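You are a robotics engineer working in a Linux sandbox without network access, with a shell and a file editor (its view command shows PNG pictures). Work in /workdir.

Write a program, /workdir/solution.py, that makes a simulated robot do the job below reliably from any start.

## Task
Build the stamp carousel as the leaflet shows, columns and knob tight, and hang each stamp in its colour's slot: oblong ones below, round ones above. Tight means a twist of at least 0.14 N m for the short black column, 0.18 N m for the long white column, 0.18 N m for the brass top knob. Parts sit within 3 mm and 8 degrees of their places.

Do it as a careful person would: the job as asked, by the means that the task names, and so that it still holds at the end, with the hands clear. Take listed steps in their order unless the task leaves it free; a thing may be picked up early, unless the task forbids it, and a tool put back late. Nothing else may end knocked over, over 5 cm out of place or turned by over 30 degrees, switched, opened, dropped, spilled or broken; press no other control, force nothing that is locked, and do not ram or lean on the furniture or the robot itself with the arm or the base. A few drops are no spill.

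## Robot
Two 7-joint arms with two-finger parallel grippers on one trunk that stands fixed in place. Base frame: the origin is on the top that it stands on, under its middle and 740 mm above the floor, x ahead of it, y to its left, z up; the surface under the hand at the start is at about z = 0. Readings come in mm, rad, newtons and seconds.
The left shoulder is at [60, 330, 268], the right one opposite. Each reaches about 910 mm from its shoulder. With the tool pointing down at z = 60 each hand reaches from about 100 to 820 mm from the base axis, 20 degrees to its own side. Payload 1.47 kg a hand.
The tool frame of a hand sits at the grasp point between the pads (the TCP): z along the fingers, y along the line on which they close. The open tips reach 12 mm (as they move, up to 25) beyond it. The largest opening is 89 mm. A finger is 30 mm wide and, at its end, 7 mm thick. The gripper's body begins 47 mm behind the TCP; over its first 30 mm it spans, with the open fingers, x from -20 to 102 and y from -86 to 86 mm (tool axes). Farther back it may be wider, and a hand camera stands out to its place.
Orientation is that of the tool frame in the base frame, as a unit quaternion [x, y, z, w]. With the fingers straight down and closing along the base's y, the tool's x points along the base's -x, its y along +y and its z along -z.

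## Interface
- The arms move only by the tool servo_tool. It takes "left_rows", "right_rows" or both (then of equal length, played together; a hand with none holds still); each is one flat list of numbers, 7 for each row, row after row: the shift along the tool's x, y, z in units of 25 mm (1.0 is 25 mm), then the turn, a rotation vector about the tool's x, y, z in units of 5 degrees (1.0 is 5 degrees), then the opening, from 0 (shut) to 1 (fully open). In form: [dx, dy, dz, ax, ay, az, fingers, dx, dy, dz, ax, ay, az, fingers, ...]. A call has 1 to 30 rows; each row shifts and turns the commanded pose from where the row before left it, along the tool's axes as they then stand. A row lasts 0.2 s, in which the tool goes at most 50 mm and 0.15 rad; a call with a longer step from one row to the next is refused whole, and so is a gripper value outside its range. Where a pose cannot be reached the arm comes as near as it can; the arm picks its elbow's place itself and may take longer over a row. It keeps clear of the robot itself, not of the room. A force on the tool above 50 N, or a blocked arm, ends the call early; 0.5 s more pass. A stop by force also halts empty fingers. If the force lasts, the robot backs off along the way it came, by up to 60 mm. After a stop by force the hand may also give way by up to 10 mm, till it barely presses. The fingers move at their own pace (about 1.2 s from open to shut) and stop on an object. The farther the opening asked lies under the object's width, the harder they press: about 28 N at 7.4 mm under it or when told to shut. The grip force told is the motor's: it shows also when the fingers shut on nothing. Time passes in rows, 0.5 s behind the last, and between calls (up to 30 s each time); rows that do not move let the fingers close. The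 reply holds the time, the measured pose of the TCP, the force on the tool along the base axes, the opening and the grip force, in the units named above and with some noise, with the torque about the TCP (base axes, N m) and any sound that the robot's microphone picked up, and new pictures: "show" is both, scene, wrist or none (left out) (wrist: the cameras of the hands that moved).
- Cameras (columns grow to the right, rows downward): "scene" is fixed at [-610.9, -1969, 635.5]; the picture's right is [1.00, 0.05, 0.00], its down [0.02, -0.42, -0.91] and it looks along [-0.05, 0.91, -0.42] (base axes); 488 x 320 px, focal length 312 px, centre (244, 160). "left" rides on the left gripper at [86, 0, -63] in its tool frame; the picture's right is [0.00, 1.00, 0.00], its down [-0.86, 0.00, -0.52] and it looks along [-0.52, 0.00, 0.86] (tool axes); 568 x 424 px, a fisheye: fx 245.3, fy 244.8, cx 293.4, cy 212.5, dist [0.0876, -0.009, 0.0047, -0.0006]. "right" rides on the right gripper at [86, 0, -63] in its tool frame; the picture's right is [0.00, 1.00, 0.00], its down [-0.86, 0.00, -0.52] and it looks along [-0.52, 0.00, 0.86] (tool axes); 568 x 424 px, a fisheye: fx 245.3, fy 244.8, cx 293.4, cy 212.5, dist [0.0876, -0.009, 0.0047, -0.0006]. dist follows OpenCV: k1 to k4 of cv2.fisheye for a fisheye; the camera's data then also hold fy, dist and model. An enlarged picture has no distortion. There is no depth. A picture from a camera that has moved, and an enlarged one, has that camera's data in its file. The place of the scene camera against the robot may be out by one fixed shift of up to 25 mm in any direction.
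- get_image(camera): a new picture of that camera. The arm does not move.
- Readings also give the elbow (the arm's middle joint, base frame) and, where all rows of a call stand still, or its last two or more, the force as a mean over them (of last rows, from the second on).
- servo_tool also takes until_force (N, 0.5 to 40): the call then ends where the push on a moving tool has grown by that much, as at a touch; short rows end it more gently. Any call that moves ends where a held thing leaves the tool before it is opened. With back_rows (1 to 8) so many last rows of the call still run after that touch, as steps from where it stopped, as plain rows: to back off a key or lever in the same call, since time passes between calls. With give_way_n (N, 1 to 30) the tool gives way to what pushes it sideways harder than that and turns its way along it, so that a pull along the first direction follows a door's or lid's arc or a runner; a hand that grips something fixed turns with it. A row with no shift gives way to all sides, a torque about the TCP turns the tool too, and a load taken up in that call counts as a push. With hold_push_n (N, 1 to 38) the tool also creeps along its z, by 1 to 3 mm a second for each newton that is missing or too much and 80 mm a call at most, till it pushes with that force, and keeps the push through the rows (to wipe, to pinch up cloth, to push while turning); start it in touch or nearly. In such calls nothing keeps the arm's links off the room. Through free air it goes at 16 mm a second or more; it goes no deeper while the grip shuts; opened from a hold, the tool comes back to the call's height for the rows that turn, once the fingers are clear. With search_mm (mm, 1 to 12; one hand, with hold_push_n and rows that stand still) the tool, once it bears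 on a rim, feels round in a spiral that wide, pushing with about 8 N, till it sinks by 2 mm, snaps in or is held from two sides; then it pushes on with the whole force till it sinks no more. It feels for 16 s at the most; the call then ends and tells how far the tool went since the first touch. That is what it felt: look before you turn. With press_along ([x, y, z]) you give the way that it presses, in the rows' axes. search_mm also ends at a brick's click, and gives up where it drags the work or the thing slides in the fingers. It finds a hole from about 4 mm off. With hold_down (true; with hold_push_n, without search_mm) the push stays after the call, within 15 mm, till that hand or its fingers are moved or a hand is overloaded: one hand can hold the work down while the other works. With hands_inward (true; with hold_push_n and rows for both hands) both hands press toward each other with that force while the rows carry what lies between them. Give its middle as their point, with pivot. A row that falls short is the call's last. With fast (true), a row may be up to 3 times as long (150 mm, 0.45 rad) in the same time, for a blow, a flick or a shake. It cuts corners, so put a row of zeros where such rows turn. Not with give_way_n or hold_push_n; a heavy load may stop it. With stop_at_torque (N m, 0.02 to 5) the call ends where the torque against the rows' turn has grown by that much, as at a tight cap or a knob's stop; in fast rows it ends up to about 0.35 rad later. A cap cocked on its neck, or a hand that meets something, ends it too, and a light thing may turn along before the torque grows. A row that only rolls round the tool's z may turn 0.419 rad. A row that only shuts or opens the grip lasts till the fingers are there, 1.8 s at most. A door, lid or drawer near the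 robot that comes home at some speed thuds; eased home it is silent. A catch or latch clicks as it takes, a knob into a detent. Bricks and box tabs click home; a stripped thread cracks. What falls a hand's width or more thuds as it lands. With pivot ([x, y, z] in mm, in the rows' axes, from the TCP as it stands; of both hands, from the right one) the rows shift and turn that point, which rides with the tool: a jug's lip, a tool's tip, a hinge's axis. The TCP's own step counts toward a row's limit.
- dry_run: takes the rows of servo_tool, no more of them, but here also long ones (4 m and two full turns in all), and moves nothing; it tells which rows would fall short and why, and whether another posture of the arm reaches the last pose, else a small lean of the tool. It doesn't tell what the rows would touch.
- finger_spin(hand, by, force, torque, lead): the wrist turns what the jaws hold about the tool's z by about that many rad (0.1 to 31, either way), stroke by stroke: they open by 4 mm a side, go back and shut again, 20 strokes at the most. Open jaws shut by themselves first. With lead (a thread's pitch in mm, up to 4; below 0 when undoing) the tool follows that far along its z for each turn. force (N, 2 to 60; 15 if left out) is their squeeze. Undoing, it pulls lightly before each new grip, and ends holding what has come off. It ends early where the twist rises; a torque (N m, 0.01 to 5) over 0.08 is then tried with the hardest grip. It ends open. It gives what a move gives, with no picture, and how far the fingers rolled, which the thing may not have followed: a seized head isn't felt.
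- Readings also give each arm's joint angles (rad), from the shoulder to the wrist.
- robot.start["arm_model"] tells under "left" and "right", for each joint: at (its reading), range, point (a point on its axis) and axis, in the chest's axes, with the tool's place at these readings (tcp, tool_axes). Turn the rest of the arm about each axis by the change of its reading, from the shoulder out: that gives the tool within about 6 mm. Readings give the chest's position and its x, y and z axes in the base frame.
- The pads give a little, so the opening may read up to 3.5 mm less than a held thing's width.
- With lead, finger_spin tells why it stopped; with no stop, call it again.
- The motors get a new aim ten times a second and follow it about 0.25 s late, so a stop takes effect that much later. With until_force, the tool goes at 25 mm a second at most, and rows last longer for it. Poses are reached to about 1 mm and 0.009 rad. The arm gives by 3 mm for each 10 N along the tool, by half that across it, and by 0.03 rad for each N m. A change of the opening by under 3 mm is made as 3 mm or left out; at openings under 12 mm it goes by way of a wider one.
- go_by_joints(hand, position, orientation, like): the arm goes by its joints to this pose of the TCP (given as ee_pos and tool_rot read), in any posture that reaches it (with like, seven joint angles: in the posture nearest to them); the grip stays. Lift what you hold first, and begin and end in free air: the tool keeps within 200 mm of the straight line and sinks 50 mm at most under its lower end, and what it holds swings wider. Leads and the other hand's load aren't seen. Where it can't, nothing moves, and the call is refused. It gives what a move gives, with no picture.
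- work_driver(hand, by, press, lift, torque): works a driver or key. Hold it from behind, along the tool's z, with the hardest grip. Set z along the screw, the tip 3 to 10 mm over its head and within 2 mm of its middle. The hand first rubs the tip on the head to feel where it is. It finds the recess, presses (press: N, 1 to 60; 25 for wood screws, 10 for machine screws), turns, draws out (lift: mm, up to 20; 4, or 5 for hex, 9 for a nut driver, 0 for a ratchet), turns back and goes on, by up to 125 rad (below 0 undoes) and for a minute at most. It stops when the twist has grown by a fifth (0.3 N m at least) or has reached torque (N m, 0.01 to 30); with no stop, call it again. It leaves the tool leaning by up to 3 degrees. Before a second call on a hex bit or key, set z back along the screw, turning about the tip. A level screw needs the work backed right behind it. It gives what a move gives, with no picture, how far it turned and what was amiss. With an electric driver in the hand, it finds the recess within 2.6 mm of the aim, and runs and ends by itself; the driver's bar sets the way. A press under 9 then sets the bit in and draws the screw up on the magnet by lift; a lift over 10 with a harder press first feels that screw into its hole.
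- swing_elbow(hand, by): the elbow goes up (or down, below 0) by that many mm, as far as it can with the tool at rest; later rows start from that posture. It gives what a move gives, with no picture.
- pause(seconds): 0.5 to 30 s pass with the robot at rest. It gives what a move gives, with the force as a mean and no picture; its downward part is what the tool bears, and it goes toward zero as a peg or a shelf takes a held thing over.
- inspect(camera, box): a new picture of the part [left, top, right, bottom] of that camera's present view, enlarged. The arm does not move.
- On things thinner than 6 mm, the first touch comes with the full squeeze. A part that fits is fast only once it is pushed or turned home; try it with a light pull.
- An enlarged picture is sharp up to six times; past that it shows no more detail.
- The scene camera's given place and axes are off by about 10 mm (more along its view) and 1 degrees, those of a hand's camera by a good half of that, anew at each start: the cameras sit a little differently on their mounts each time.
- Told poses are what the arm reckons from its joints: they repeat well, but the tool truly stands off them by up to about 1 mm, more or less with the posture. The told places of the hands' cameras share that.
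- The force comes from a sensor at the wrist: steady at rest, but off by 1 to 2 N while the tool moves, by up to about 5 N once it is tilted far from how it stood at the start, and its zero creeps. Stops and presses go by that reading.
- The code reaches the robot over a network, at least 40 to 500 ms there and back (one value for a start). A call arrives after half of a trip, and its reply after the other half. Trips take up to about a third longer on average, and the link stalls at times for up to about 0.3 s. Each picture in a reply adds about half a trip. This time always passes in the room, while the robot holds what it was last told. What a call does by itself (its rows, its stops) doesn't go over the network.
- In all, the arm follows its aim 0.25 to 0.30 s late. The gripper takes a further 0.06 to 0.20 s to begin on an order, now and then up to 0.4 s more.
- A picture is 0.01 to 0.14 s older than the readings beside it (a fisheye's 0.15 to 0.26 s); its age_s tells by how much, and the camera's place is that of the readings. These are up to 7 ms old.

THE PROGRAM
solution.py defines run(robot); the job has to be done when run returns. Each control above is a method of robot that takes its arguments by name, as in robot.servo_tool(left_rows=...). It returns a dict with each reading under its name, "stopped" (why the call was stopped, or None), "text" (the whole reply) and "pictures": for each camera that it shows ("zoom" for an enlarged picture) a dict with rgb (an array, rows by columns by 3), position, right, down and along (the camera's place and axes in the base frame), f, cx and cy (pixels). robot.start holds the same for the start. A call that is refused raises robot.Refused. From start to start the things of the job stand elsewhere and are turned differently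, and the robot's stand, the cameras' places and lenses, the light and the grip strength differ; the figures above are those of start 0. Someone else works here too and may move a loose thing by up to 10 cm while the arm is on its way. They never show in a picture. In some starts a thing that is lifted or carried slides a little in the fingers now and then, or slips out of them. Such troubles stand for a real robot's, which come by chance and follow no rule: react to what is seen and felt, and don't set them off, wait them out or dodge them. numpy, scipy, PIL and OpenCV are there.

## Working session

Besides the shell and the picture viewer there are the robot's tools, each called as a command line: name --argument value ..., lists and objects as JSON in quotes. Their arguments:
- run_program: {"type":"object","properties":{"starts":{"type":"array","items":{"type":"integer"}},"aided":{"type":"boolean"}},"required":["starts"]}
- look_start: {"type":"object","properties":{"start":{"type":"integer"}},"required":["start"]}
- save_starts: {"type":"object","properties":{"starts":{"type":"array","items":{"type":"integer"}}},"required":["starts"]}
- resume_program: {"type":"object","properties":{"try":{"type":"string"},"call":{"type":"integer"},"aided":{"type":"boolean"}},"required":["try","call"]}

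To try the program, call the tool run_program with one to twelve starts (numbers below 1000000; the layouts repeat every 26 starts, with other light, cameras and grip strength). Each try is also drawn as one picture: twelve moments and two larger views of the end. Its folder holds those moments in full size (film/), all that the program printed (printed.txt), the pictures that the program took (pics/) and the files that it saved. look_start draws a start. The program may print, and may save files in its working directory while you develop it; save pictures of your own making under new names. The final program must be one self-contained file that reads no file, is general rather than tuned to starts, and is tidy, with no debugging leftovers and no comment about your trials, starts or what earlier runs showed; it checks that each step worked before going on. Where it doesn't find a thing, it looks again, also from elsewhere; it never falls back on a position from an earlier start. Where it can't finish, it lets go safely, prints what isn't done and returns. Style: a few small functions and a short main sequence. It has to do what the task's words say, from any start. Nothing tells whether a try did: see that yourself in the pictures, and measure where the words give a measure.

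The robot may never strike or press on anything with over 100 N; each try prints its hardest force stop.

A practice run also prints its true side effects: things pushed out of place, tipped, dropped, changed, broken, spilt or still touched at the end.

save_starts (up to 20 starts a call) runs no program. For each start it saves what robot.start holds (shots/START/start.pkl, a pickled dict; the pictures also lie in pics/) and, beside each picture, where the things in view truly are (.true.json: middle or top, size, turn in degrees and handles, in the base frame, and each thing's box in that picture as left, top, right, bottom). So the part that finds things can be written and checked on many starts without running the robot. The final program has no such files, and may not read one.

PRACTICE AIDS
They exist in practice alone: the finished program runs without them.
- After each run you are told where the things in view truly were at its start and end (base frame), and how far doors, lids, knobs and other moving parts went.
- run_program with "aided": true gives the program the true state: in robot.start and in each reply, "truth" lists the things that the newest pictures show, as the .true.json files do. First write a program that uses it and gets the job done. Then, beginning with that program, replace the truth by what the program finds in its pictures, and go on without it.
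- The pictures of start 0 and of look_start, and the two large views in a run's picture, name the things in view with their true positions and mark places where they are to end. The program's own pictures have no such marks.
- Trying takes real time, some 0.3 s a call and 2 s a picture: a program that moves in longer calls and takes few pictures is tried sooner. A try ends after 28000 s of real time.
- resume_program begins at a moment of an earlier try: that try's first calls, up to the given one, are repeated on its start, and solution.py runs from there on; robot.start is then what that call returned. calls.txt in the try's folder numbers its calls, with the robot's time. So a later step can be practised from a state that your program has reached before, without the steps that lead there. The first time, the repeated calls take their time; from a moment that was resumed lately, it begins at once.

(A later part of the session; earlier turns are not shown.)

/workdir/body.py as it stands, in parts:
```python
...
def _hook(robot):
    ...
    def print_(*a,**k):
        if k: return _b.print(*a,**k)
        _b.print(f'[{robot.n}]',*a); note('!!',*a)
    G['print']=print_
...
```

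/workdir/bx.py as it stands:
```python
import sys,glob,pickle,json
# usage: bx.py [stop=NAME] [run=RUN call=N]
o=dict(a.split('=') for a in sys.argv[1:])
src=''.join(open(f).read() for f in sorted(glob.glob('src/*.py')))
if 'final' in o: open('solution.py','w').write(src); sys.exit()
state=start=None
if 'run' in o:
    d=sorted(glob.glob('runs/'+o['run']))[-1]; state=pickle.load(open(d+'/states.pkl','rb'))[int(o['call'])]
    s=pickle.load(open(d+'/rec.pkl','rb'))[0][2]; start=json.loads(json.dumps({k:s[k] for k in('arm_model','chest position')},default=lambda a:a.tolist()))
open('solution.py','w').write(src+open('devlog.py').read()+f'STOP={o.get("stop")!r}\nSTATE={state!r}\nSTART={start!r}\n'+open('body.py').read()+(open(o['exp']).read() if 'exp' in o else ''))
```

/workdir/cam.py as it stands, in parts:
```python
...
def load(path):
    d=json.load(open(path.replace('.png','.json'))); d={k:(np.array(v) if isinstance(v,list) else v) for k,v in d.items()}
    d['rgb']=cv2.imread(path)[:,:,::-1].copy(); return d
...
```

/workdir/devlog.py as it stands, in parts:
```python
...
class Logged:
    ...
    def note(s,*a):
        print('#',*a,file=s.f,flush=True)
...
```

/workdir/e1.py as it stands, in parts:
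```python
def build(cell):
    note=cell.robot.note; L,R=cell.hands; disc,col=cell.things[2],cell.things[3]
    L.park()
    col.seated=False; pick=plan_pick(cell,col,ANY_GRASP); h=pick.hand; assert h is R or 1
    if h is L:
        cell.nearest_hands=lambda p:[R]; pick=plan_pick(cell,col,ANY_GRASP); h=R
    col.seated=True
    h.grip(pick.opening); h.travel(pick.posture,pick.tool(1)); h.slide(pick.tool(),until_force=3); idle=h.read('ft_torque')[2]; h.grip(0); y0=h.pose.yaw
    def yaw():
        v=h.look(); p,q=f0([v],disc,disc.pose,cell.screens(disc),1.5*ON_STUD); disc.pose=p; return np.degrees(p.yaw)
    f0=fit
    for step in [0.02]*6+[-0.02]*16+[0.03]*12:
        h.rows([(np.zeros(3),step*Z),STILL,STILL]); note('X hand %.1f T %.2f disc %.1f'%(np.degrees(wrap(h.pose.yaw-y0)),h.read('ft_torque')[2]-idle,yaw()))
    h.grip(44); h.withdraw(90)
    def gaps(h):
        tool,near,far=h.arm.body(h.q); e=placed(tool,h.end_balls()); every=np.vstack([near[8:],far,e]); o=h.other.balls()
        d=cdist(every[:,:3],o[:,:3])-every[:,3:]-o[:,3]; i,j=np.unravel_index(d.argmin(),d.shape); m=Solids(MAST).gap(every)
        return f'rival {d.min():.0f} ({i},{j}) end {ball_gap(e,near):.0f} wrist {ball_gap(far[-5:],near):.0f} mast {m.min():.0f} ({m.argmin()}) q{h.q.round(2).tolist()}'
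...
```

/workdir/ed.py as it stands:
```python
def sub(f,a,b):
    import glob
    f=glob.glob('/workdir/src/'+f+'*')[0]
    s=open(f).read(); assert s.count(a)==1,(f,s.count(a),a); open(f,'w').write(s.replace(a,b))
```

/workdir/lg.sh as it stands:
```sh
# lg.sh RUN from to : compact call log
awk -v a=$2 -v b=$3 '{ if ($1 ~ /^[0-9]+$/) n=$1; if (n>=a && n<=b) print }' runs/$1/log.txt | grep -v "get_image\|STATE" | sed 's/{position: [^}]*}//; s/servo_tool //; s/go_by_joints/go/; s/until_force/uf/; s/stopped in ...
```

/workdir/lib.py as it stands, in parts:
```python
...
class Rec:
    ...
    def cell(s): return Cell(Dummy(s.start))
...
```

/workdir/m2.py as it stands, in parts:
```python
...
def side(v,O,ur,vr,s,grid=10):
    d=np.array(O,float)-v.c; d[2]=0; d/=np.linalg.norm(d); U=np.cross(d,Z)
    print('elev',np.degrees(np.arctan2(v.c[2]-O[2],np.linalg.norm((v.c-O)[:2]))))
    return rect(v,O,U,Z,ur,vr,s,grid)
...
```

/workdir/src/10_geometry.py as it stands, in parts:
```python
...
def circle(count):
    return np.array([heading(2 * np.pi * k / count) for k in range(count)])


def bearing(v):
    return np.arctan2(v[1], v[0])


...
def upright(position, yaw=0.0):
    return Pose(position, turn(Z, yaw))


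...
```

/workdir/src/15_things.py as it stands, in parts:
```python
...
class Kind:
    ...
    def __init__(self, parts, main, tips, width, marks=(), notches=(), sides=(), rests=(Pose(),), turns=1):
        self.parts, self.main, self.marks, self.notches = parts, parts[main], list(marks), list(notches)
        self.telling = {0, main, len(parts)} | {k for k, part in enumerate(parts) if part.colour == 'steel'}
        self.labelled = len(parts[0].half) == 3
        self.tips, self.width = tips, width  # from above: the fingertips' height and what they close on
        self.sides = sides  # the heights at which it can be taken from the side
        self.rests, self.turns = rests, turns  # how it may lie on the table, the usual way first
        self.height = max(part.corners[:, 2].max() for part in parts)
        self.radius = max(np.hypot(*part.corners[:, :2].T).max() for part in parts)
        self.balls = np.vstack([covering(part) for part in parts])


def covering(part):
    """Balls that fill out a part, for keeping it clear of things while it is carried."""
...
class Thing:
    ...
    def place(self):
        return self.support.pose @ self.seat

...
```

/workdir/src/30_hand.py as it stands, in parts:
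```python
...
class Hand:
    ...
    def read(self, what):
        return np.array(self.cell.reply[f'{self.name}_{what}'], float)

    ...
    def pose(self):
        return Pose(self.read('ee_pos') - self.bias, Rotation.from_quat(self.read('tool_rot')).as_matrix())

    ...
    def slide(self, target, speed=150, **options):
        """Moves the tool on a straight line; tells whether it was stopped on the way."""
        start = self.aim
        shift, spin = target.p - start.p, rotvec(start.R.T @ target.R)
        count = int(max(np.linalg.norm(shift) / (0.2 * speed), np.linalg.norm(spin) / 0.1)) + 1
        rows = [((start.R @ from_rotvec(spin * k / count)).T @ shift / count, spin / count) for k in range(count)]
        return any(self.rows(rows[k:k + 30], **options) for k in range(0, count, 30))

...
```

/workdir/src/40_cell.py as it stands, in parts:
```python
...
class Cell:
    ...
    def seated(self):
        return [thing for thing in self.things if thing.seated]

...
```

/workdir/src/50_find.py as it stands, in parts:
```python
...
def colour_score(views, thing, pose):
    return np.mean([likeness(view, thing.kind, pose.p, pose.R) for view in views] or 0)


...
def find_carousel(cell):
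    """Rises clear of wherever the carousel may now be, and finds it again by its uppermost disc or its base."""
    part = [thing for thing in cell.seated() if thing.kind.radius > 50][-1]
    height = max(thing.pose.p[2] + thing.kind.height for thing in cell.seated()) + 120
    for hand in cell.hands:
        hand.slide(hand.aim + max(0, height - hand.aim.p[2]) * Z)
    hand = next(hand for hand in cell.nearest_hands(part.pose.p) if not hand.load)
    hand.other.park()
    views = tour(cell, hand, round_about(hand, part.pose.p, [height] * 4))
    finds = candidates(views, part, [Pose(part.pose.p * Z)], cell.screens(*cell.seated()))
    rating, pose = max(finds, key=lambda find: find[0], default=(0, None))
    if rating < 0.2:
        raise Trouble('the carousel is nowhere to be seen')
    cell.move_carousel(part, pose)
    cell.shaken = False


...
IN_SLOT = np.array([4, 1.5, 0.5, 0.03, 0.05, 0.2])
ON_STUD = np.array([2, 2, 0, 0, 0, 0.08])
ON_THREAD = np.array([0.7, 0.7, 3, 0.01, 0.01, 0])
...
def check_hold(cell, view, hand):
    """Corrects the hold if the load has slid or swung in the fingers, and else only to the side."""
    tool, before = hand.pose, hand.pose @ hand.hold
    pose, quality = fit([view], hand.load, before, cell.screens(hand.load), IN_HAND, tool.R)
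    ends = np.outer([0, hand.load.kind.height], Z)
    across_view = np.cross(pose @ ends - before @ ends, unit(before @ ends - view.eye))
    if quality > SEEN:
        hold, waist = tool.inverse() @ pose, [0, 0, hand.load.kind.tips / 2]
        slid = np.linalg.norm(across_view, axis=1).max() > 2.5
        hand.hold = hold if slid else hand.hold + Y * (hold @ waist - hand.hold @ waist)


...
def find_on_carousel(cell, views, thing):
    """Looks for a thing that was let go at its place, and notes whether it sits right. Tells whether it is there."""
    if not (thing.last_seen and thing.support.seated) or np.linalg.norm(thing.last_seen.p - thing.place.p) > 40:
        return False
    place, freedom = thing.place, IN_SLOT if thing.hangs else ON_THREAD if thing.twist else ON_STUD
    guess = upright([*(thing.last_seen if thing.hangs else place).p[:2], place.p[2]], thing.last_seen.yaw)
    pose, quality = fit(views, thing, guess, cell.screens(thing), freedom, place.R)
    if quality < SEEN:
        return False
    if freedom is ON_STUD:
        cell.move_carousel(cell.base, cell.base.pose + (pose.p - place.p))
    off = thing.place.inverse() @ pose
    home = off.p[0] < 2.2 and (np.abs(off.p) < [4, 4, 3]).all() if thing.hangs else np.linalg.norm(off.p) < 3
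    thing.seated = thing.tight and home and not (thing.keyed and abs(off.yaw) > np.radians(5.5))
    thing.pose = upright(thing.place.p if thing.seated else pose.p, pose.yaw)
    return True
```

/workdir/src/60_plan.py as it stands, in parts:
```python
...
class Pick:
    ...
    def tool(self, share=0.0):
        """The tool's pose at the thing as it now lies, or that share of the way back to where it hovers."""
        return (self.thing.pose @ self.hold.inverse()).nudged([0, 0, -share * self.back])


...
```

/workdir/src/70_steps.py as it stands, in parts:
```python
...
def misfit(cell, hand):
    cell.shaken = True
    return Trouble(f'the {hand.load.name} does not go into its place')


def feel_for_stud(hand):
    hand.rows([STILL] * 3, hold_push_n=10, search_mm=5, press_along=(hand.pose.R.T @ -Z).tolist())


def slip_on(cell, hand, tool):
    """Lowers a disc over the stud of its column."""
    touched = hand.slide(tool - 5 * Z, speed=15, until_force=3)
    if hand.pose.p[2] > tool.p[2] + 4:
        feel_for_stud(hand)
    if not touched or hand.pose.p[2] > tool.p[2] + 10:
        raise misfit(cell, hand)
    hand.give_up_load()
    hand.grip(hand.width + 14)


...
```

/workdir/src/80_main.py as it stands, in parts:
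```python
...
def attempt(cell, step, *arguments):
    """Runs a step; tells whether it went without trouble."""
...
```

```bash
cd /workdir && cat > p1.py <<'E'
from ed import sub
sub('50','''        slid = np.linalg.norm(across_view, axis=1).max() > 2.5
        hand.hold = hold if slid else hand.hold + Y * (hold @ waist - hand.hold @ waist)''','''        plain = hand.load.kind.is_plate or np.linalg.norm(across_view, axis=1).max() > 2.5
        hand.hold = hold if plain else hand.hold + Y * (hold @ waist - hand.hold @ waist)''')
sub('50','''    """Corrects the hold if the load has slid or swung in the fingers, and else only to the side."""''','''    """Corrects the hold: of a small thing only to the side, unless it has plainly slid or swung in the fingers."""''')
sub('50','''if thing.kind.radius > 50][-1]''','''if thing.kind.is_plate][-1]''')
sub('15','''        self.balls = np.vstack([covering(part) for part in parts])
''','''        self.is_plate = self.radius > 50
        self.balls = np.vstack([covering(part) for part in parts])
''')
sub('50','''    place, freedom = thing.place, IN_SLOT if thing.hangs else ON_THREAD if thing.twist else ON_STUD
    guess = upright([*(thing.last_seen if thing.hangs else place).p[:2], place.p[2]], thing.last_seen.yaw)
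''','''    place, freedom = thing.place, IN_SLOT if thing.hangs else ON_THREAD if thing.twist else ON_STUD
    spot = [*(thing.last_seen if thing.hangs else place).p[:2], place.p[2]]
    turns = [upright(spot, thing.last_seen.yaw + bearing(way)) for way in circle(72 if thing.kind.is_plate else 1)]
    guess = max(turns, key=lambda pose: colour_score(views, thing, pose))
''')
sub('70','''    """Lowers a disc over the stud of its column."""
    touched = hand.slide(tool - 5 * Z, speed=15, until_force=3)
    if hand.pose.p[2] > tool.p[2] + 4:
        feel_for_stud(hand)
    if not touched or hand.pose.p[2] > tool.p[2] + 10:
        raise misfit(cell, hand)
''','''    """Lowers a disc over the stud of its column, which has a thin tip and then a shoulder."""
    touched = hand.slide(tool - 5 * Z, speed=15, until_force=2.5)
    for _ in range(3):
        if hand.pose.p[2] > tool.p[2] + 4:
            feel_for_stud(hand)
    if not touched or hand.pose.p[2] > tool.p[2] + 10:
        hand.slide(hand.aim + 40 * Z, speed=40)
        raise misfit(cell, hand)
''')
sub('80','''def build(cell):
    """Seats the things in their order, till all are there at a last look or one cannot be seated."""
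    for _ in range(3):
        for thing in cell.things:
            for _ in range(24):
                if not thing.seated:
                    attempt(cell, advance, thing)
            if not thing.seated:
                return
''','''def see_to(cell, thing):
    """Works on a thing till it is seated or too much has gone wrong; tells whether it is seated."""
    steps = troubles = 0
    while not thing.seated and steps < 30 and troubles < 10:
        steps, troubles = steps + 1, troubles + (not attempt(cell, advance, thing))
    return thing.seated


def build(cell):
    """Seats the things in their order, till all are there at a last look or one cannot be seated."""
    for _ in range(3):
        if not all(see_to(cell, thing) for thing in cell.things):
            return
''')
s=open('body.py').read()
s=s.replace("""_b.print(f'[{robot.n}]',*a); note('!!',*a)""","""_b.print(f'[{robot.n}]',*a); note('!!',*a); quiet.append(str(a))
        if sum('nowhere' in x for x in quiet[1:])>2: raise SystemExit""")
open('body.py','w').write(s)
E
python3 p1.py && grep -n "STATE" runs/026_start33/log.txt | head -6 && python3 bx.py run=026_start33 call=105
```

```text
64:# STATE 63
76:# STATE 73
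89:# STATE 84
115:# STATE 105
128:# STATE 116
139:# STATE 123
```

resume_program --try "026_start33" --call 105

```text
start 33: the program ran to its end; ended at 1662 s after 780 calls; force stops 0; side effects: none; picture: runs/027_start33/film.png
truly, at the start (base frame, mm): large slotted disc middle [257.0, 354.0, 8.0], turned 84.0 degrees; red oblong stamp middle [430.0, -187.0, 33.0], turned -13.0 degrees; orange oblong stamp middle [194.0, 87.0, 33.0], turned 25.0 degrees; yellow oblong stamp middle [246.0, -180.0, 33.0], turned -168.0 degrees; green oblong stamp middle [167.0, -26.0, 33.0], turned 60.0 degrees; teal oblong stamp middle [407.0, -381.0, 33.0], turned 60.0 degrees; blue oblong stamp middle [122.0, -171.0, 33.0], turned -80.0 degrees; purple oblong stamp middle [213.0, -99.0, 33.0], turned -13.0 degrees; black oblong stamp middle [421.0, -468.0, 33.0], turned -19.0 degrees; small slotted disc middle [535.0, 352.0, 8.0], turned -98.0 degrees; red round stamp middle [340.0, -368.0, 33.0], turned 26.0 degrees; white round stamp middle [192.0, -433.0, 33.0], turned -32.0 degrees; green round stamp middle [268.0, -273.0, 33.0], turned 70.0 degrees; yellow round stamp middle [468.0, -72.0, 33.0], turned -145.0 degrees; blue round stamp middle [199.0, -255.0, 33.0], turned -146.0 degrees; black round stamp middle [429.0, -319.0, 33.0], turned 55.0 degrees
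truly, at the end (base frame, mm): large slotted disc middle [314.0, 12.0, 94.0], turned -77.0 degrees; red oblong stamp middle [331.0, -62.0, 79.0], turned 15.0 degrees; orange oblong stamp middle [377.0, -27.0, 79.0], turned 65.0 degrees; yellow oblong stamp middle [387.0, 29.0, 79.0], turned 102.0 degrees; green oblong stamp middle [353.0, 75.0, 79.0], turned 149.0 degrees; teal oblong stamp middle [298.0, 86.0, 79.0], turned -162.0 degrees; blue oblong stamp middle [251.0, 52.0, 79.0], turned -119.0 degrees; purple oblong stamp middle [241.0, -5.0, 79.0], turned 107.0 degrees; black oblong stamp middle [274.0, -52.0, 79.0], turned -29.0 degrees; small slotted disc middle [314.0, 12.0, 184.0], turned -79.0 degrees; red round stamp middle [340.0, -368.0, 33.0], turned 26.0 degrees; white round stamp middle [192.0, -433.0, 33.0], turned -32.0 degrees; green round stamp middle [268.0, -273.0, 33.0], turned 70.0 degrees; yellow round stamp middle [468.0, -72.0, 33.0], turned -145.0 degrees; blue round stamp middle [199.0, -255.0, 33.0], turned -146.0 degrees; black round stamp middle [429.0, -319.0, 33.0], turned 55.0 degrees
truly, parts that move: first tall cupboard door turns from 0 (shut) to 90 (open) degrees: 0 at the start, 0 to 0 on the way, 0 at the end
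[189] Trying again: the teal oblong stamp does not sit right.
[267] Trying again: the blue oblong stamp does not sit right.
[318] Trying again: the purple oblong stamp does not sit right.
[351] Trying again: the purple oblong stamp does not sit right.
[363] Trying again: the purple oblong stamp is not where it was.
[438] Trying again: the small disc does not sit right.
[473] Trying again: the brass knob does not go into its place.
[524] Trying again: the brass knob does not go into its place.
[551] Trying again: the brass knob does not go into its place.
[603] Trying again: the brass knob does not go into its place.
[654] Trying again: the brass knob does not go into its place.
[681] Trying again: the brass knob does not go into its place.
[731] Trying again: the brass knob does not go into its place.
[780] Not done: brass knob, red round stamp, white round stamp, green round stamp, yellow round stamp, blue round stamp, black round stamp
```

```bash
cd /workdir && W=150 sh lg.sh 027_start33 1 200 | grep -v " go \|check_target\|uf:3,n:[34],d:\[-*0.0,-*0.0,7" | awk 'NR<=125'
```

```text
1 292.6 L {n:1,o:43} p[319.1,12.0,162.4] F[0.4,0.4,0.2] w42.7
5 298.4 L {n:1,d:[-0.4,-0.3,-0.1],o:43} p[259.9,373.2,106.5] F[0.1,0.2,0.0] w42.7
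9 305.5 L {n:1,o:0} p[257.0,354.4,33.1] F[-0.1,0.4,0.5] w31.8
10 307.1 L {n:4,d:[21.9,-0.0,-82.1],o:0} p[257.1,354.4,118.3] F[0.1,0.0,-2.3] w31.8
# == seat large disc left
# fit check_hold large disc q0.73 d[-1.9 -0.3 -1.1] w[-0.1  0.3 -0. ] at[317.2   8.5 137.1]
14 316.1 L {n:1,d:[2.0,0.4,1.2],o:0} p[318.5,11.4,168.6] F[0.3,0.3,-2.3] w31.8
15 320.6 L {uf:2.5,n:19,d:[-13.6,0.1,53.3],o:0} p[318.5,11.3,119.0] F[0.3,0.4,-1.8] w31.8 TOUCH19
16 321.9 L {n:1,o:46} p[318.6,11.2,119.1] F[0.3,0.3,0.5] w45.5
# == check_seat large disc
19 324.6 L {n:2,d:[0.0,0.0,-39.5],o:46} p[317.9,0.9,157.8] F[0.4,0.4,0.0] w45.5
# fit find_on_carousel large disc q0.67 d[ 0.1 -0.3  0. ] w[ 0.  0. -0.] at[317.7  10.8  86. ]
# == take long white column left at [505.2 184.8  12.6] open 37 hold axis [-1.0, -0.0, 0.0] d -90
20 326.1 L {n:1,o:37} p[317.9,1.0,157.5] F[0.4,0.6,-0.2] w37.4
25 332.5 L {n:1,d:[0.8,-0.9,-0.2],o:37} p[483.0,194.2,107.8] F[0.3,0.2,0.2] w37.4
29 339.0 L {n:1,o:0} p[491.4,181.0,31.3] F[0.3,0.0,0.3] w25.5
30 340.5 L {n:4,d:[-0.0,16.9,-83.3],o:0} p[491.8,181.0,116.1] F[0.3,0.1,-0.6] w25.5
# == hand_over long white column left
# fit check_hold long white column q0.35 d[ 2.3 -0.  -2.8] w[  0.  -10.7  -2.5] at[ 248.6 -205.4  141.9]
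34 346.4 R {n:1,o:46} p[285.2,-451.2,355.8] F[-0.5,-0.5,0.3] w44.8
36 351.7 R {uf:4,n:3,d:[-0.0,-0.0,75.0],o:46} p[251.3,-246.1,203.2] F[-0.2,-0.4,-0.8] w44.8
37 353.2 R {n:1,o:0} p[252.2,-247.3,204.5] F[-0.5,-2.9,1.3] w26.2
38 354.5 L {n:1,o:48} p[250.3,-200.8,170.2] F[-0.7,0.3,0.0] w47.9
39 355.6 L {n:2,d:[0.0,0.0,-60.0],o:48} p[249.2,-157.1,212.5] F[-0.5,0.2,-0.2] w47.9
# == seat long white column right
# fit check_hold long white column q0.51 d[ 0.7 -0.4 -1.3] w[0.8 1.4 0.2] at[317.9  12.6 153.3]
# fit check_carousel large disc q0.72 d[ 0.3 -0.2  0. ] w[0.  0.  0.2] at[318.   10.6  86. ]
45 364.8 R {n:1,d:[0.0,0.9,-0.0],o:0} p[319.3,11.9,227.9] F[-0.3,-0.4,-0.6] w25.9
46 366.6 R {uf:3,n:1,d:[-0.0,6.1,28.0],o:0} p[324.0,8.5,199.5] F[-0.5,-0.2,-0.6] w25.9
47 369.5 R {uf:3,n:12,d:[-0.0,0.1,22.0],o:0} p[324.2,8.3,185.1] F[-0.3,-0.5,0.5] w25.9 TOUCH11
48 370.4 R {n:1,d:[-0.0,-0.0,-4.0],o:0} p[324.2,8.5,188.6] F[-0.5,-0.3,-0.6] w25.5
49 371.3 R {n:1,d:[-0.3,-6.4,0.0],o:0} p[318.3,12.0,189.5] F[-0.3,-0.2,-0.5] w25.5
50 373.3 R {uf:3,n:9,d:[-0.0,0.0,13.0],o:0} p[318.8,13.1,182.1] F[1.0,1.7,-1.0] w25.5 TOUCH7
51 436.9 finger_spin R {by:31,force:15,torque:0.26,lead:1.25} p[317.8,11.2,179.0] F[-0.3,-0.4,0.1] w38.8 j[0.42,-0.1,0.5,2.29,0.04,0.93,2.58] fingers 
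52 490.6 finger_spin R {by:31,force:15,torque:0.26,lead:1.25} p[317.4,11.9,177.6] F[-0.7,-0.6,0.3] w38.8 j[0.49,-0.1,0.43,2.3,0.04,0.91,0.3] fingers r
53 491.5 R {n:1,o:39} p[317.4,11.9,177.6] F[-0.8,-0.7,0.3] w38.8
54 492.8 R {n:1,o:0} p[317.4,11.9,177.6] F[-0.9,-0.7,0.6] w25.9
55 494.1 R {n:3,o:0,w:[0.0,0.0,3.0]} p[317.4,12.0,177.6] F[-0.6,-0.7,0.3] w25.9
56 495.4 R {n:3,o:0,w:[0.0,0.0,3.0]} p[317.8,12.2,177.6] F[1.5,0.6,-0.1] w25.9
57 496.7 R {n:3,o:0,w:[0.0,0.0,3.0]} p[317.3,12.0,177.6] F[0.3,0.0,0.8] w25.9
58 498.0 R {n:3,o:0,w:[0.0,0.0,3.0]} p[317.4,12.0,177.6] F[0.0,-0.4,-0.1] w25.9
59 499.3 R {n:3,o:0,w:[0.0,0.0,3.0]} p[317.3,12.0,177.6] F[-0.5,-0.9,-0.1] w25.5
60 500.6 R {n:3,o:0,w:[0.0,0.0,3.0]} p[317.3,12.1,177.6] F[-0.3,-0.8,0.1] w25.5
61 501.9 R {n:1,o:39} p[317.3,12.1,177.6] F[-0.5,-0.7,0.4] w38.8
# == check_seat long white column
64 504.7 R {n:3,d:[-0.0,-0.0,-78.0],o:39} p[315.4,10.5,255.9] F[-0.2,-0.3,0.1] w38.8
# fit check_carousel large disc q0.66 d[0.4 0.3 0. ] w[ 0.   0.  -0.8] at[318.4  11.   86. ]
# fit find_on_carousel long white column q0.55 d[-0.4  0.5 -0.4] w[-0.1 -0.3  0. ] at[318.8  11.2 101.6]
# == take red oblong stamp right at [ 430.  -188.9    0. ] open 40 hold axis [0.0, 0.0, -1.0] d -0
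65 505.7 R {n:1,o:40} p[315.4,10.8,255.6] F[-0.3,-0.4,0.2] w38.8
70 511.8 R {n:1,d:[-0.2,0.5,0.0],o:40,w:[0.0,0.0,-1.0]} p[429.2,-186.9,109.9] F[-0.2,-0.7,0.1] w38.8
71 514.1 R {uf:3,n:2,d:[-0.0,0.0,41.0],o:40} p[429.6,-186.8,69.1] F[-0.6,-0.6,0.2] w38.8
74 517.1 R {n:1,o:0} p[429.5,-186.9,69.0] F[-0.8,-0.6,0.2] w22.0
75 518.6 R {n:4,d:[0.0,0.0,-85.0],o:0} p[429.6,-186.9,154.0] F[-0.3,-0.5,-0.2] w22.0
# == seat red oblong stamp right
# fit check_hold red oblong stamp q0.67 d[0.1 0.  0.7] w[ 0.4 -2.   0.3] at[320.9 -96.4  90.7]
# fit check_carousel large disc q0.70 d[-0.4 -2.3  0. ] w[0.  0.  0.3] at[318.    8.7  86. ]
79 522.6 R {n:1,d:[2.3,0.1,0.0],o:0} p[320.3,-98.7,160.4] F[-0.1,-0.4,0.1] w22.0
80 524.5 R {uf:3,n:2,d:[-0.1,-0.1,31.0],o:0} p[320.7,-97.9,128.6] F[-0.3,-0.3,-0.1] w22.0
81 528.0 R {uf:4,n:14,d:[-31.8,0.1,-0.1],o:0} p[320.1,-66.5,129.1] F[-0.7,-0.6,-0.3] w22.0
82 529.9 R {uf:2.5,n:7,d:[-7.5,0.0,-0.0],o:0} p[320.1,-62.1,127.9] F[-0.1,-1.2,-0.6] w22.0 TOUCH6
83 531.0 R {uf:6,n:1,d:[0.7,-0.1,10.0],o:0} p[319.8,-62.8,119.5] F[-0.6,-0.7,0.0] w22.0
84 532.6 R {uf:2.5,n:4,d:[-0.0,-0.0,6.0],o:0} p[320.0,-62.7,115.6] F[-0.3,-0.5,0.8] w22.0 TOUCH4
85 533.9 R {n:1,o:31} p[320.1,-62.6,115.5] F[-0.1,-0.5,0.3] w30.8
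# == check_seat red oblong stamp
88 536.4 R {n:2,d:[0.0,0.0,-51.0],o:31} p[320.1,-62.5,166.6] F[-0.4,-0.8,0.3] w30.8
# fit check_carousel large disc q0.68 d[-0.1  0.2  0. ] w[ 0.   0.  -0.2] at[317.9   8.9  86. ]
# fit find_on_carousel red oblong stamp q0.62 d[ 0.3 -0.1 -0.3] w[-0.   2.4 -0.1] at[319.5 -62.9  45.8]
# == take orange oblong stamp left at [193.9  85.5   0. ] open 40 hold axis [0.0, 0.0, -1.0] d 0
90 541.4 L {n:1,o:40} p[271.1,474.4,356.4] F[0.5,-0.1,0.5] w39.9
95 547.4 L {n:1,d:[0.1,0.1,0.0],o:40} p[193.3,85.0,109.8] F[0.2,-0.3,0.5] w39.9
96 549.8 L {uf:3,n:2,d:[0.0,0.0,41.0],o:40} p[193.5,84.9,69.3] F[0.2,-0.1,0.6] w39.9
99 552.7 L {n:1,o:0} p[193.5,84.9,69.6] F[0.3,0.0,0.7] w22.0
100 554.2 L {n:4,d:[0.0,0.0,-85.0],o:0} p[193.9,85.1,153.8] F[0.4,0.0,0.1] w22.0
# == seat orange oblong stamp left
# fit check_hold orange oblong stamp q0.60 d[-0.8  0.6 -0.3] w[ 0.4 -0.2 -0.1] at[396.1 -66.6  91.4]
# fit check_carousel large disc q0.71 d[1.  1.3 0. ] w[0.  0.  0.3] at[318.9  10.2  86. ]
105 560.2 L {n:1,d:[-0.1,-2.5,0.0],o:0} p[398.1,-65.3,160.6] F[0.1,-0.2,0.2] w22.0
106 562.1 L {uf:3,n:2,d:[-0.1,0.0,31.0],o:0} p[398.0,-65.5,129.5] F[0.1,0.0,0.5] w22.0
107 565.6 L {uf:4,n:14,d:[-31.8,-0.6,-0.1],o:0} p[374.2,-43.7,129.8] F[0.7,0.1,0.2] w22.0
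108 567.4 L {uf:2.5,n:7,d:[-7.5,-0.2,-0.0],o:0} p[371.6,-41.1,129.3] F[0.8,0.2,0.3] w22.0 TOUCH6
109 568.5 L {uf:6,n:1,d:[0.7,0.0,10.0],o:0} p[372.2,-41.2,119.7] F[0.6,0.3,0.3] w22.0
110 570.3 L {uf:2.5,n:4,d:[-0.0,0.0,6.0],o:0} p[372.7,-41.3,115.9] F[0.2,0.3,1.3] w22.0 TOUCH4
111 571.6 L {n:1,o:31} p[372.7,-41.3,115.9] F[0.2,0.0,0.6] w30.8
# == check_seat orange oblong stamp
114 574.1 L {n:2,d:[0.0,-0.0,-51.0],o:31} p[372.4,-41.3,166.7] F[0.0,0.1,0.4] w30.8
# fit check_carousel large disc q0.72 d[ 0.1 -0.1  0. ] w[ 0.   0.  -0.3] at[319.   10.1  86. ]
# fit find_on_carousel orange oblong stamp q0.63 d[ 0.2 -0.6 -0.1] w[ 0.   0.6 -2.9] at[372.1 -41.8  45.9]
# == take yellow oblong stamp right at [ 245.1 -181.7    0. ] open 40 hold axis [0.0, 0.0, -1.0] d -0
117 579.0 R {n:1,o:40} p[284.3,-451.1,355.6] F[-0.6,-0.5,0.2] w39.5
121 583.6 R {n:1,d:[0.7,0.0,0.0],o:40} p[245.9,-179.8,110.1] F[0.0,-0.6,0.2] w39.5
122 586.0 R {uf:3,n:2,d:[0.0,0.0,41.0],o:40} p[244.9,-179.6,68.6] F[-0.7,-0.5,0.2] w39.5
125 588.9 R {n:1,o:0} p[244.9,-179.6,68.8] F[-0.4,-0.6,0.6] w22.0
126 590.4 R {n:4,d:[0.0,0.0,-85.0],o:0} p[244.7,-179.7,153.8] F[-0.7,-0.5,-0.4] w22.0
# == seat yellow oblong stamp right
# fit check_hold yellow oblong stamp q0.63 d[ 0.5 -0.5  0.4] w[-0.5 -0.4  0.2] at[428.1  12.6  90.4]
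# fit check_carousel large disc q0.56 d[-0.4  0.8  0. ] w[0. 0. 0.] at[318.6  10.9  86. ]
131 596.7 R {n:1,d:[-0.4,-0.6,0.0],o:0} p[427.8,13.9,159.5] F[-0.3,-0.7,0.1] w22.0
132 598.6 R {uf:3,n:2,d:[-0.1,0.1,31.0],o:0} p[427.9,14.1,128.4] F[-0.6,-0.4,-0.4] w22.0
133 602.1 R {uf:4,n:14,d:[-31.8,0.1,-0.1],o:0} p[394.9,13.7,129.2] F[-0.3,-0.5,-0.1] w22.0
134 604.0 R {uf:2.5,n:7,d:[-7.5,0.0,-0.0],o:0} p[392.5,14.0,129.1] F[0.5,-0.6,0.1] w22.0 TOUCH6
135 605.1 R {uf:6,n:1,d:[0.7,0.0,10.0],o:0} p[393.3,13.2,118.7] F[-0.5,-0.3,0.2] w22.0
136 606.6 R {uf:2.5,n:4,d:[-0.0,0.0,6.0],o:0} p[393.4,13.6,115.5] F[-0.4,-0.5,0.8] w22.0 TOUCH4
137 607.9 R {n:1,o:31} p[393.4,13.6,115.4] F[-0.3,-0.5,0.3] w30.8
# == check_seat yellow oblong stamp
140 610.5 R {n:2,d:[0.0,0.0,-51.0],o:31} p[393.0,13.1,166.2] F[-1.0,-0.3,0.4] w30.8
# fit check_carousel large disc q0.65 d[ 1.3 -0.3  0. ] w[0.  0.  0.5] at[319.8  10.5  86. ]
# fit find_on_carousel yellow oblong stamp q0.54 d[ 0.9 -0.1 -0.2] w[ 0.1 -0.3 -1.6] at[394.7  12.5  45.8]
# == take green oblong stamp right at [166.7 -27.2   0. ] open 40 hold axis [0.0, 0.0, -1.0] d -0
141 611.8 R {n:1,o:40} p[393.1,12.9,166.6] F[-0.4,-0.1,0.1] w39.5
146 617.6 R {n:1,d:[1.0,0.1,0.0],o:40} p[167.4,-26.3,110.3] F[-0.3,-0.5,0.1] w39.5
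147 619.9 R {uf:3,n:2,d:[0.0,0.0,41.0],o:40} p[167.2,-26.3,69.0] F[-0.3,-0.5,0.2] w39.5
150 622.9 R {n:1,o:0} p[167.2,-26.3,69.2] F[-0.3,-0.7,0.3] w22.0
151 624.5 R {n:4,d:[0.0,0.0,-85.0],o:0} p[167.8,-26.7,153.8] F[-0.7,-1.0,0.0] w22.0
# == seat green oblong stamp right
# fit check_hold green oblong stamp q0.69 d[ 0.1 -0.3 -0.1] w[ 0.  -0.2  0.3] at[394.7  90.4  91.1]
# fit check_carousel large disc q0.67 d[-1.   1.1  0. ] w[ 0.   0.  -0.3] at[318.8  11.6  86. ]
156 630.6 R {n:1,d:[0.1,-0.5,0.0],o:0} p[394.3,91.7,160.0] F[-0.3,-0.6,-0.2] w22.0
157 632.6 R {uf:3,n:2,d:[-0.0,0.1,31.0],o:0} p[394.4,91.6,128.7] F[-0.4,-0.6,-0.1] w22.0
158 636.1 R {uf:4,n:14,d:[-31.8,0.3,-0.0],o:0} p[372.5,68.7,129.1] F[-0.4,-0.7,-0.1] w22.0
159 638.1 R {uf:2.5,n:7,d:[-7.5,0.1,-0.0],o:0} p[368.9,65.9,129.4] F[-0.2,0.0,-0.7] w22.0 TOUCH7
160 639.2 R {uf:6,n:1,d:[0.7,0.1,10.0],o:0} p[369.3,65.8,118.8] F[-0.5,-0.9,-0.1] w22.0
161 640.7 R {uf:2.5,n:4,d:[-0.0,0.0,6.0],o:0} p[369.7,66.4,115.5] F[-0.1,-1.1,0.1] w22.0 TOUCH4
162 642.0 R {n:1,o:31} p[369.7,66.5,115.5] F[-0.5,-0.9,-0.1] w30.8
# == check_seat green oblong stamp
```

```bash
cd /workdir && W=150 sh lg.sh 027_start33 176 215 | grep -v " go \|uf:3,n:[234],d:\[-*0.[01],-*0.[01],[347]"; echo ...;  W=150 sh lg.sh 027_start33 254 275 | grep -v " go \|uf:3,n:[234],d:\[-*0.[01],-*0.[01],[347]"; echo ...;  W=150 sh lg.sh 027_start33 305 385 | grep -v " go \|uf:3,n:[234],d:\[-*0.[01],-*0.[01],[347]"
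```

```text
# fit check_hold teal oblong stamp q0.64 d[-0.2  0.1  0.7] w[-0.1 -0.4 -0.6] at[316.8 120.2  90.6]
# fit check_carousel large disc q0.61 d[-1.7 -0.   0. ] w[0.  0.  0.6] at[317.5  11.8  86. ]
180 665.4 R {n:1,d:[0.0,-3.1,0.0],o:0,w:[-0.0,-0.0,-1.0]} p[313.0,122.0,160.2] F[-0.2,-0.5,0.0] w22.0
182 670.9 R {uf:4,n:14,d:[-31.8,-0.1,0.0],o:0} p[314.7,89.6,128.9] F[1.2,0.3,-0.1] w22.0
183 672.7 R {uf:2.5,n:7,d:[-7.5,-0.0,0.0],o:0} p[314.8,85.8,128.4] F[0.4,0.3,0.0] w22.0 TOUCH6
184 673.8 R {uf:6,n:1,d:[0.7,-0.0,10.0],o:0} p[314.8,86.2,119.7] F[0.7,-0.8,0.4] w22.0
185 675.3 R {uf:2.5,n:4,d:[0.0,-0.0,6.0],o:0} p[314.9,86.4,116.2] F[0.4,-0.4,0.5] w22.0 TOUCH4
186 676.6 R {n:1,o:31} p[314.9,86.4,116.1] F[0.0,-0.5,0.1] w30.8
# == check_seat teal oblong stamp
189 679.2 R {n:2,d:[0.0,0.0,-51.0],o:31} p[314.9,86.4,166.8] F[-0.3,-0.6,0.0] w30.8
# fit check_carousel large disc q0.66 d[0.6 0.7 0. ] w[0.  0.  0.5] at[318.1  12.5  86. ]
# fit find_on_carousel teal oblong stamp q0.61 d[ 0.7  0.3 -0.2] w[-0.3  1.1  6.1] at[315.2  85.4  45.8]
# !! Trying again:the teal oblong stamp does not sit right.
# == back_off 
190 680.3 R {n:2,d:[-0.0,0.0,-40.0],o:31} p[314.5,86.1,207.3] F[-0.4,0.0,0.2] w30.8
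# == take teal oblong stamp left at [315.2  85.4  45.8] open 40 hold axis [0.0, 0.0, -1.0] d 15
193 686.2 L {n:1,o:40} p[270.7,474.5,356.4] F[0.9,-0.2,0.4] w39.5
# fit check_target teal oblong stamp q0.54 d[-0.3  0.3  0. ] w[ 0.  0. -1.] at[314.9  85.7  45.8]
197 692.6 L {n:1,d:[0.4,-0.2,0.0],o:40,w:[0.0,0.0,1.0]} p[315.1,85.2,156.3] F[0.7,0.0,0.4] w39.5
# fit check_target teal oblong stamp q0.60 d[-0.5  0.4  0. ] w[ 0.   0.  -5.6] at[314.4  86.1  45.8]
201 697.9 L {n:1,o:0} p[315.4,85.2,116.5] F[2.0,-0.4,3.1] w22.0
202 699.0 L {n:2,d:[0.0,0.0,-14.0],o:0} p[314.9,85.5,128.7] F[1.6,0.4,0.3] w22.0
203 700.7 L {n:5,d:[33.7,12.1,-0.0],o:0} p[313.0,121.3,129.3] F[0.6,-0.1,0.6] w22.0
204 702.2 L {n:4,d:[0.0,0.0,-31.0],o:0} p[312.6,120.9,159.8] F[0.6,0.1,0.3] w22.0
# == seat teal oblong stamp left
# fit check_hold teal oblong stamp q0.66 d[-1.  -0.7  1.2] w[ 0.7 -1.9  0.9] at[312.  118.9  90. ]
# fit check_carousel large disc q0.68 d[-0.8 -2.2  0. ] w[ 0.   0.  -0.7] at[317.2  10.3  86. ]
208 705.6 L {n:1,d:[-2.2,0.7,0.0],o:0,w:[0.0,0.0,1.0]} p[313.9,118.1,162.0] F[0.6,0.0,0.4] w22.0
210 711.2 L {uf:4,n:14,d:[-29.8,-11.2,0.0],o:0} p[315.5,86.8,130.7] F[0.6,0.1,0.3] w22.0
211 712.8 L {uf:2.5,n:7,d:[-7.0,-2.6,-0.0],o:0} p[315.6,84.3,130.4] F[0.5,0.6,0.6] w22.0 TOUCH5
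212 713.9 L {uf:6,n:1,d:[0.6,0.3,10.0],o:0} p[315.7,85.4,120.9] F[0.6,0.2,0.4] w22.0
213 715.6 L {uf:2.5,n:4,d:[-0.0,0.0,6.0],o:0} p[316.0,85.5,116.6] F[0.5,0.3,1.3] w22.0 TOUCH4
214 716.7 L {n:1,o:31} p[316.0,85.5,116.6] F[0.7,0.1,0.9] w30.8
# == check_seat teal oblong stamp
...
# fit check_hold blue oblong stamp q0.61 d[-1.  -0.7  2.1] w[ 0.5  0.6 -1.8] at[237.4  86.6  89.2]
# fit check_carousel large disc q0.69 d[ 0.4 -0.5  0. ] w[0. 0. 1.] at[316.7  11.2  86. ]
258 785.0 L {n:1,d:[-0.7,-0.9,0.0],o:0,w:[-0.0,0.0,-1.0]} p[237.6,86.0,160.3] F[0.6,-0.3,0.7] w22.0
260 790.4 L {uf:4,n:14,d:[-31.8,0.8,0.1],o:0} p[261.4,64.9,129.8] F[0.4,-0.2,0.6] w22.0
261 792.4 L {uf:2.5,n:7,d:[-7.5,0.2,0.0],o:0} p[264.5,61.7,129.2] F[-0.2,0.5,0.4] w22.0 TOUCH7
262 793.5 L {uf:6,n:1,d:[0.7,-0.0,10.0],o:0} p[264.0,62.3,119.4] F[0.4,0.2,0.4] w22.0
263 795.2 L {uf:2.5,n:4,d:[0.0,-0.0,6.0],o:0} p[264.0,62.3,115.5] F[0.8,0.1,1.3] w22.0 TOUCH4
264 796.5 L {n:1,o:31} p[264.0,62.3,115.5] F[0.6,0.0,0.7] w30.8
# == check_seat blue oblong stamp
267 799.2 L {n:2,d:[0.0,-0.0,-51.0],o:31} p[264.1,62.1,166.4] F[0.6,-0.4,0.5] w30.8
# fit check_carousel large disc q0.72 d[0.1 0.2 0. ] w[0.  0.  0.9] at[316.8  11.5  86. ]
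# fit find_on_carousel blue oblong stamp q0.61 d[ 0.5  0.4 -0.3] w[-0.3  0.8  8. ] at[263.4  61.6  45.7]
# !! Trying again:the blue oblong stamp does not sit right.
# == back_off 
268 800.7 L {n:2,d:[0.0,-0.0,-40.0],o:31} p[263.9,62.7,206.3] F[0.6,-0.4,0.6] w30.8
# == take blue oblong stamp left at [263.4  61.6  45.7] open 40 hold axis [0.0, 0.0, -1.0] d 15
269 801.9 L {n:1,o:40} p[263.9,62.6,206.2] F[0.6,-0.3,0.6] w39.5
# fit check_target blue oblong stamp q0.53 d[-0.3 -0.6  0. ] w[ 0.   0.  -3.9] at[263.1  61.   45.7]
273 805.6 L {n:1,d:[0.1,-0.7,0.0],o:40,w:[0.0,0.0,4.0]} p[263.5,60.1,155.8] F[0.6,0.0,0.9] w39.5
...
# fit check_hold purple oblong stamp q0.63 d[-1.1 -0.   6.8] w[ 0.4 -8.1  2.2] at[216.7  -1.2  84.7]
# fit check_carousel large disc q0.65 d[-0.5 -0.8  0. ] w[ 0.   0.  -0.4] at[316.4  10.4  86. ]
309 861.6 R {n:2,d:[-1.4,-0.1,-6.7],o:0,w:[-0.0,8.0,-2.0]} p[209.8,0.3,167.0] F[-0.4,-1.2,0.2] w21.7
310 863.5 R {uf:3,n:2,d:[-4.3,-0.4,30.7],o:0} p[209.9,0.4,135.6] F[-0.4,-1.0,0.1] w21.7
311 867.0 R {uf:4,n:14,d:[-31.4,-1.5,-4.5],o:0} p[241.0,3.8,135.6] F[-0.6,-1.2,-0.1] w21.7
312 869.1 R {uf:2.5,n:7,d:[-7.4,-0.4,-1.1],o:0} p[249.3,4.1,136.0] F[-0.6,-0.9,0.0] w21.7
313 870.2 R {uf:6,n:1,d:[-0.7,-0.4,9.7],o:0} p[248.6,3.8,125.7] F[-0.6,-0.7,0.4] w21.7
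314 871.8 R {uf:2.5,n:4,d:[-0.8,-0.1,5.9],o:0} p[248.7,3.8,122.7] F[-0.8,-1.3,1.4] w21.7 TOUCH4
315 873.1 R {n:1,o:31} p[248.7,3.8,122.6] F[-0.5,-0.8,0.6] w30.8
# == check_seat purple oblong stamp
318 875.6 R {n:2,d:[-0.0,-0.0,-51.0],o:31} p[254.8,4.1,173.0] F[-0.4,-1.0,0.1] w30.8
# fit check_carousel large disc q0.66 d[-0.1 -0.1  0. ] w[0.  0.  0.2] at[316.2  10.3  86. ]
# fit find_on_carousel purple oblong stamp q0.87 d[ 2.5 -0.2  0. ] w[ 0.8  7.3 -6.1] at[250.5   1.9  46.5]
# !! Trying again:the purple oblong stamp does not sit right.
# == back_off 
319 876.8 R {n:2,d:[-0.0,-0.0,-40.0],o:31} p[261.0,3.8,213.4] F[-0.3,-0.9,0.4] w30.8
# == take purple oblong stamp left at [250.5   1.9  46.5] open 40 hold axis [0.0, 0.0, -1.0] d 30
322 882.6 L {n:1,o:40} p[271.5,473.7,356.3] F[0.4,-0.3,0.4] w39.5
# fit check_target purple oblong stamp q0.44 d[-1.5  0.3  0. ] w[ 0.  0. -1.] at[249.    2.1  46.5]
327 889.2 L {n:1,d:[1.2,1.0,0.0],o:40,w:[0.0,0.0,1.0]} p[249.3,1.7,156.7] F[0.4,0.0,0.5] w39.5
# fit check_target purple oblong stamp q0.54 d[1.9 1.2 0. ] w[0.  0.  1.1] at[250.8   3.3  46.5]
331 893.9 L {n:1,d:[-2.7,0.1,0.0],o:40} p[251.5,3.6,115.6] F[0.4,-0.1,0.5] w39.5
332 895.4 L {n:1,o:0} p[249.5,3.0,116.3] F[-2.5,1.3,3.4] w21.7
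333 896.5 L {n:2,d:[0.0,0.0,-14.0],o:0} p[249.7,3.1,128.9] F[-2.6,-0.5,-0.8] w21.7
334 898.2 L {n:5,d:[33.0,13.9,-0.0],o:0} p[215.4,-0.5,129.8] F[0.4,0.1,0.1] w21.7
335 899.7 L {n:4,d:[0.0,0.0,-31.0],o:0} p[215.5,-0.7,160.6] F[0.7,-0.2,0.3] w21.7
# == seat purple oblong stamp left
# fit check_hold purple oblong stamp q0.45 d[ 4.6 -0.6 -1.3] w[ 1.2 -3.6 -0.8] at[207.7  -4.1  93.2]
# fit check_carousel large disc q0.73 d[ 0.6 -0.4  0. ] w[0.  0.  1.6] at[316.8   9.9  86. ]
339 903.2 L {n:1,d:[1.1,-2.2,-0.0],o:0,w:[0.0,0.0,-2.0]} p[207.1,-5.5,161.4] F[0.5,-0.1,0.3] w21.7
341 908.6 L {uf:4,n:14,d:[-27.8,-15.4,-0.1],o:0} p[232.5,-1.5,129.6] F[0.5,0.0,0.3] w21.7 TOUCH14
342 910.1 L {n:4,d:[22.7,12.4,-0.2],o:0} p[206.3,-6.4,130.2] F[0.3,-0.2,0.5] w21.7
343 911.0 L {uf:3,n:1,d:[1.2,-2.2,-0.0],o:0} p[206.8,-7.8,130.2] F[0.5,0.0,0.3] w21.7
344 914.5 L {uf:4,n:14,d:[-27.8,-15.4,-0.1],o:0} p[237.5,-2.3,129.8] F[-0.9,2.1,0.3] w21.7
345 916.6 L {uf:2.5,n:7,d:[-6.6,-3.6,-0.0],o:0} p[245.4,-2.4,130.0] F[0.1,0.6,0.7] w21.7
346 917.7 L {uf:6,n:1,d:[1.3,0.6,9.8],o:0} p[243.8,-2.5,119.9] F[0.5,0.3,0.4] w21.7
347 919.1 L {uf:2.5,n:4,d:[0.0,-0.0,6.0],o:0} p[244.0,-2.7,117.9] F[0.4,0.4,1.5] w21.7 TOUCH4
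348 920.2 L {n:1,o:31} p[244.0,-2.7,117.8] F[0.5,0.0,0.8] w30.8
# == check_seat purple oblong stamp
351 922.8 L {n:2,d:[0.0,0.0,-51.0],o:31} p[244.8,-2.8,169.1] F[0.4,-0.3,0.6] w30.8
# fit check_carousel large disc q0.56 d[ 0.2 -0.   0. ] w[0.  0.  1.8] at[317.    9.9  86. ]
# fit find_on_carousel purple oblong stamp q0.78 d[ 6.5  2.3 -0.1] w[2.7 7.3 2.3] at[246.7  -7.   46.4]
# !! Trying again:the purple oblong stamp does not sit right.
# == back_off 
352 923.9 L {n:2,d:[-0.0,-0.0,-40.0],o:31} p[244.7,-3.2,208.5] F[0.6,0.0,0.6] w30.8
# == take purple oblong stamp right at [246.7  -7.   46.4] open 40 hold axis [0.0, 0.0, -1.0] d -0
355 929.1 R {n:1,o:40} p[284.7,-451.3,356.1] F[-0.2,-0.8,0.4] w39.5
# fit check_target purple oblong stamp q0.48 d[-1.3  0.9  0. ] w[0.  0.  0.4] at[245.3  -6.1  46.4]
360 936.0 R {n:1,d:[1.1,1.2,0.0],o:40} p[245.7,-4.3,156.4] F[-0.4,-0.7,0.2] w39.5
# fit check_target purple oblong stamp q0.47 d[2.2 0.3 0. ] w[0. 0. 1.] at[247.5  -5.8  46.4]
# !! Trying again:the purple oblong stamp is not where it was.
# == back_off 
364 940.9 R {n:2,d:[0.0,0.0,-40.0],o:40} p[245.1,-5.0,155.3] F[-0.1,-0.6,0.2] w39.5
# == take purple oblong stamp right at [247.5  -5.8  46.4] open 40 hold axis [0.0, 0.0, -1.0] d -45
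365 941.9 R {n:1,o:40} p[245.3,-4.7,155.2] F[0.1,-0.8,0.3] w39.5
# fit check_target purple oblong stamp q0.64 d[-6.1 -0.3  0. ] w[0.  0.  2.9] at[241.4  -6.1  46.4]
370 950.5 R {n:1,d:[-5.0,3.5,0.0],o:40,w:[0.0,0.0,-3.0]} p[241.4,-5.1,155.8] F[-0.3,-1.1,0.1] w39.5
# fit check_target purple oblong stamp q0.76 d[-0.3  0.   0. ] w[ 0.   0.  -6.1] at[241.2  -6.   46.4]
374 955.8 R {n:1,o:0} p[241.8,-4.7,116.2] F[-0.2,-1.3,1.9] w22.0
375 956.9 R {n:2,d:[0.0,0.0,-14.0],o:0} p[241.7,-4.9,129.5] F[-0.2,-1.0,-0.2] w22.0
376 958.6 R {n:5,d:[-27.6,22.7,-0.0],o:0} p[206.6,-10.6,128.8] F[-0.1,-1.0,-0.4] w22.0
377 960.1 R {n:4,d:[-0.0,0.0,-31.0],o:0} p[206.4,-11.0,160.3] F[0.0,-1.1,-0.3] w22.0
# == seat purple oblong stamp right
# fit check_hold purple oblong stamp q0.80 d[-2.   0.   6.5] w[ 0.1  0.9 -5.2] at[210.   -9.3  84.4]
# fit check_carousel large disc q0.68 d[0.2 0.8 0. ] w[0.  0.  1.1] at[317.2  10.7  86. ]
382 967.9 R {n:1,d:[1.2,-0.8,-6.5],o:0,w:[-0.0,-1.0,4.0]} p[207.9,-6.9,166.9] F[0.2,-1.1,0.1] w21.7
383 969.9 R {uf:3,n:2,d:[0.5,-0.2,31.0],o:0} p[207.3,-7.4,136.4] F[0.1,-0.9,0.3] w21.7
384 973.4 R {uf:4,n:14,d:[-22.8,22.2,0.5],o:0} p[238.1,-1.0,136.4] F[-0.3,-3.0,-0.5] w21.7
385 975.7 R {uf:2.5,n:7,d:[-5.4,5.2,0.1],o:0} p[244.0,0.2,137.3] F[-0.9,-1.2,-0.1] w21.7 TOUCH7
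```

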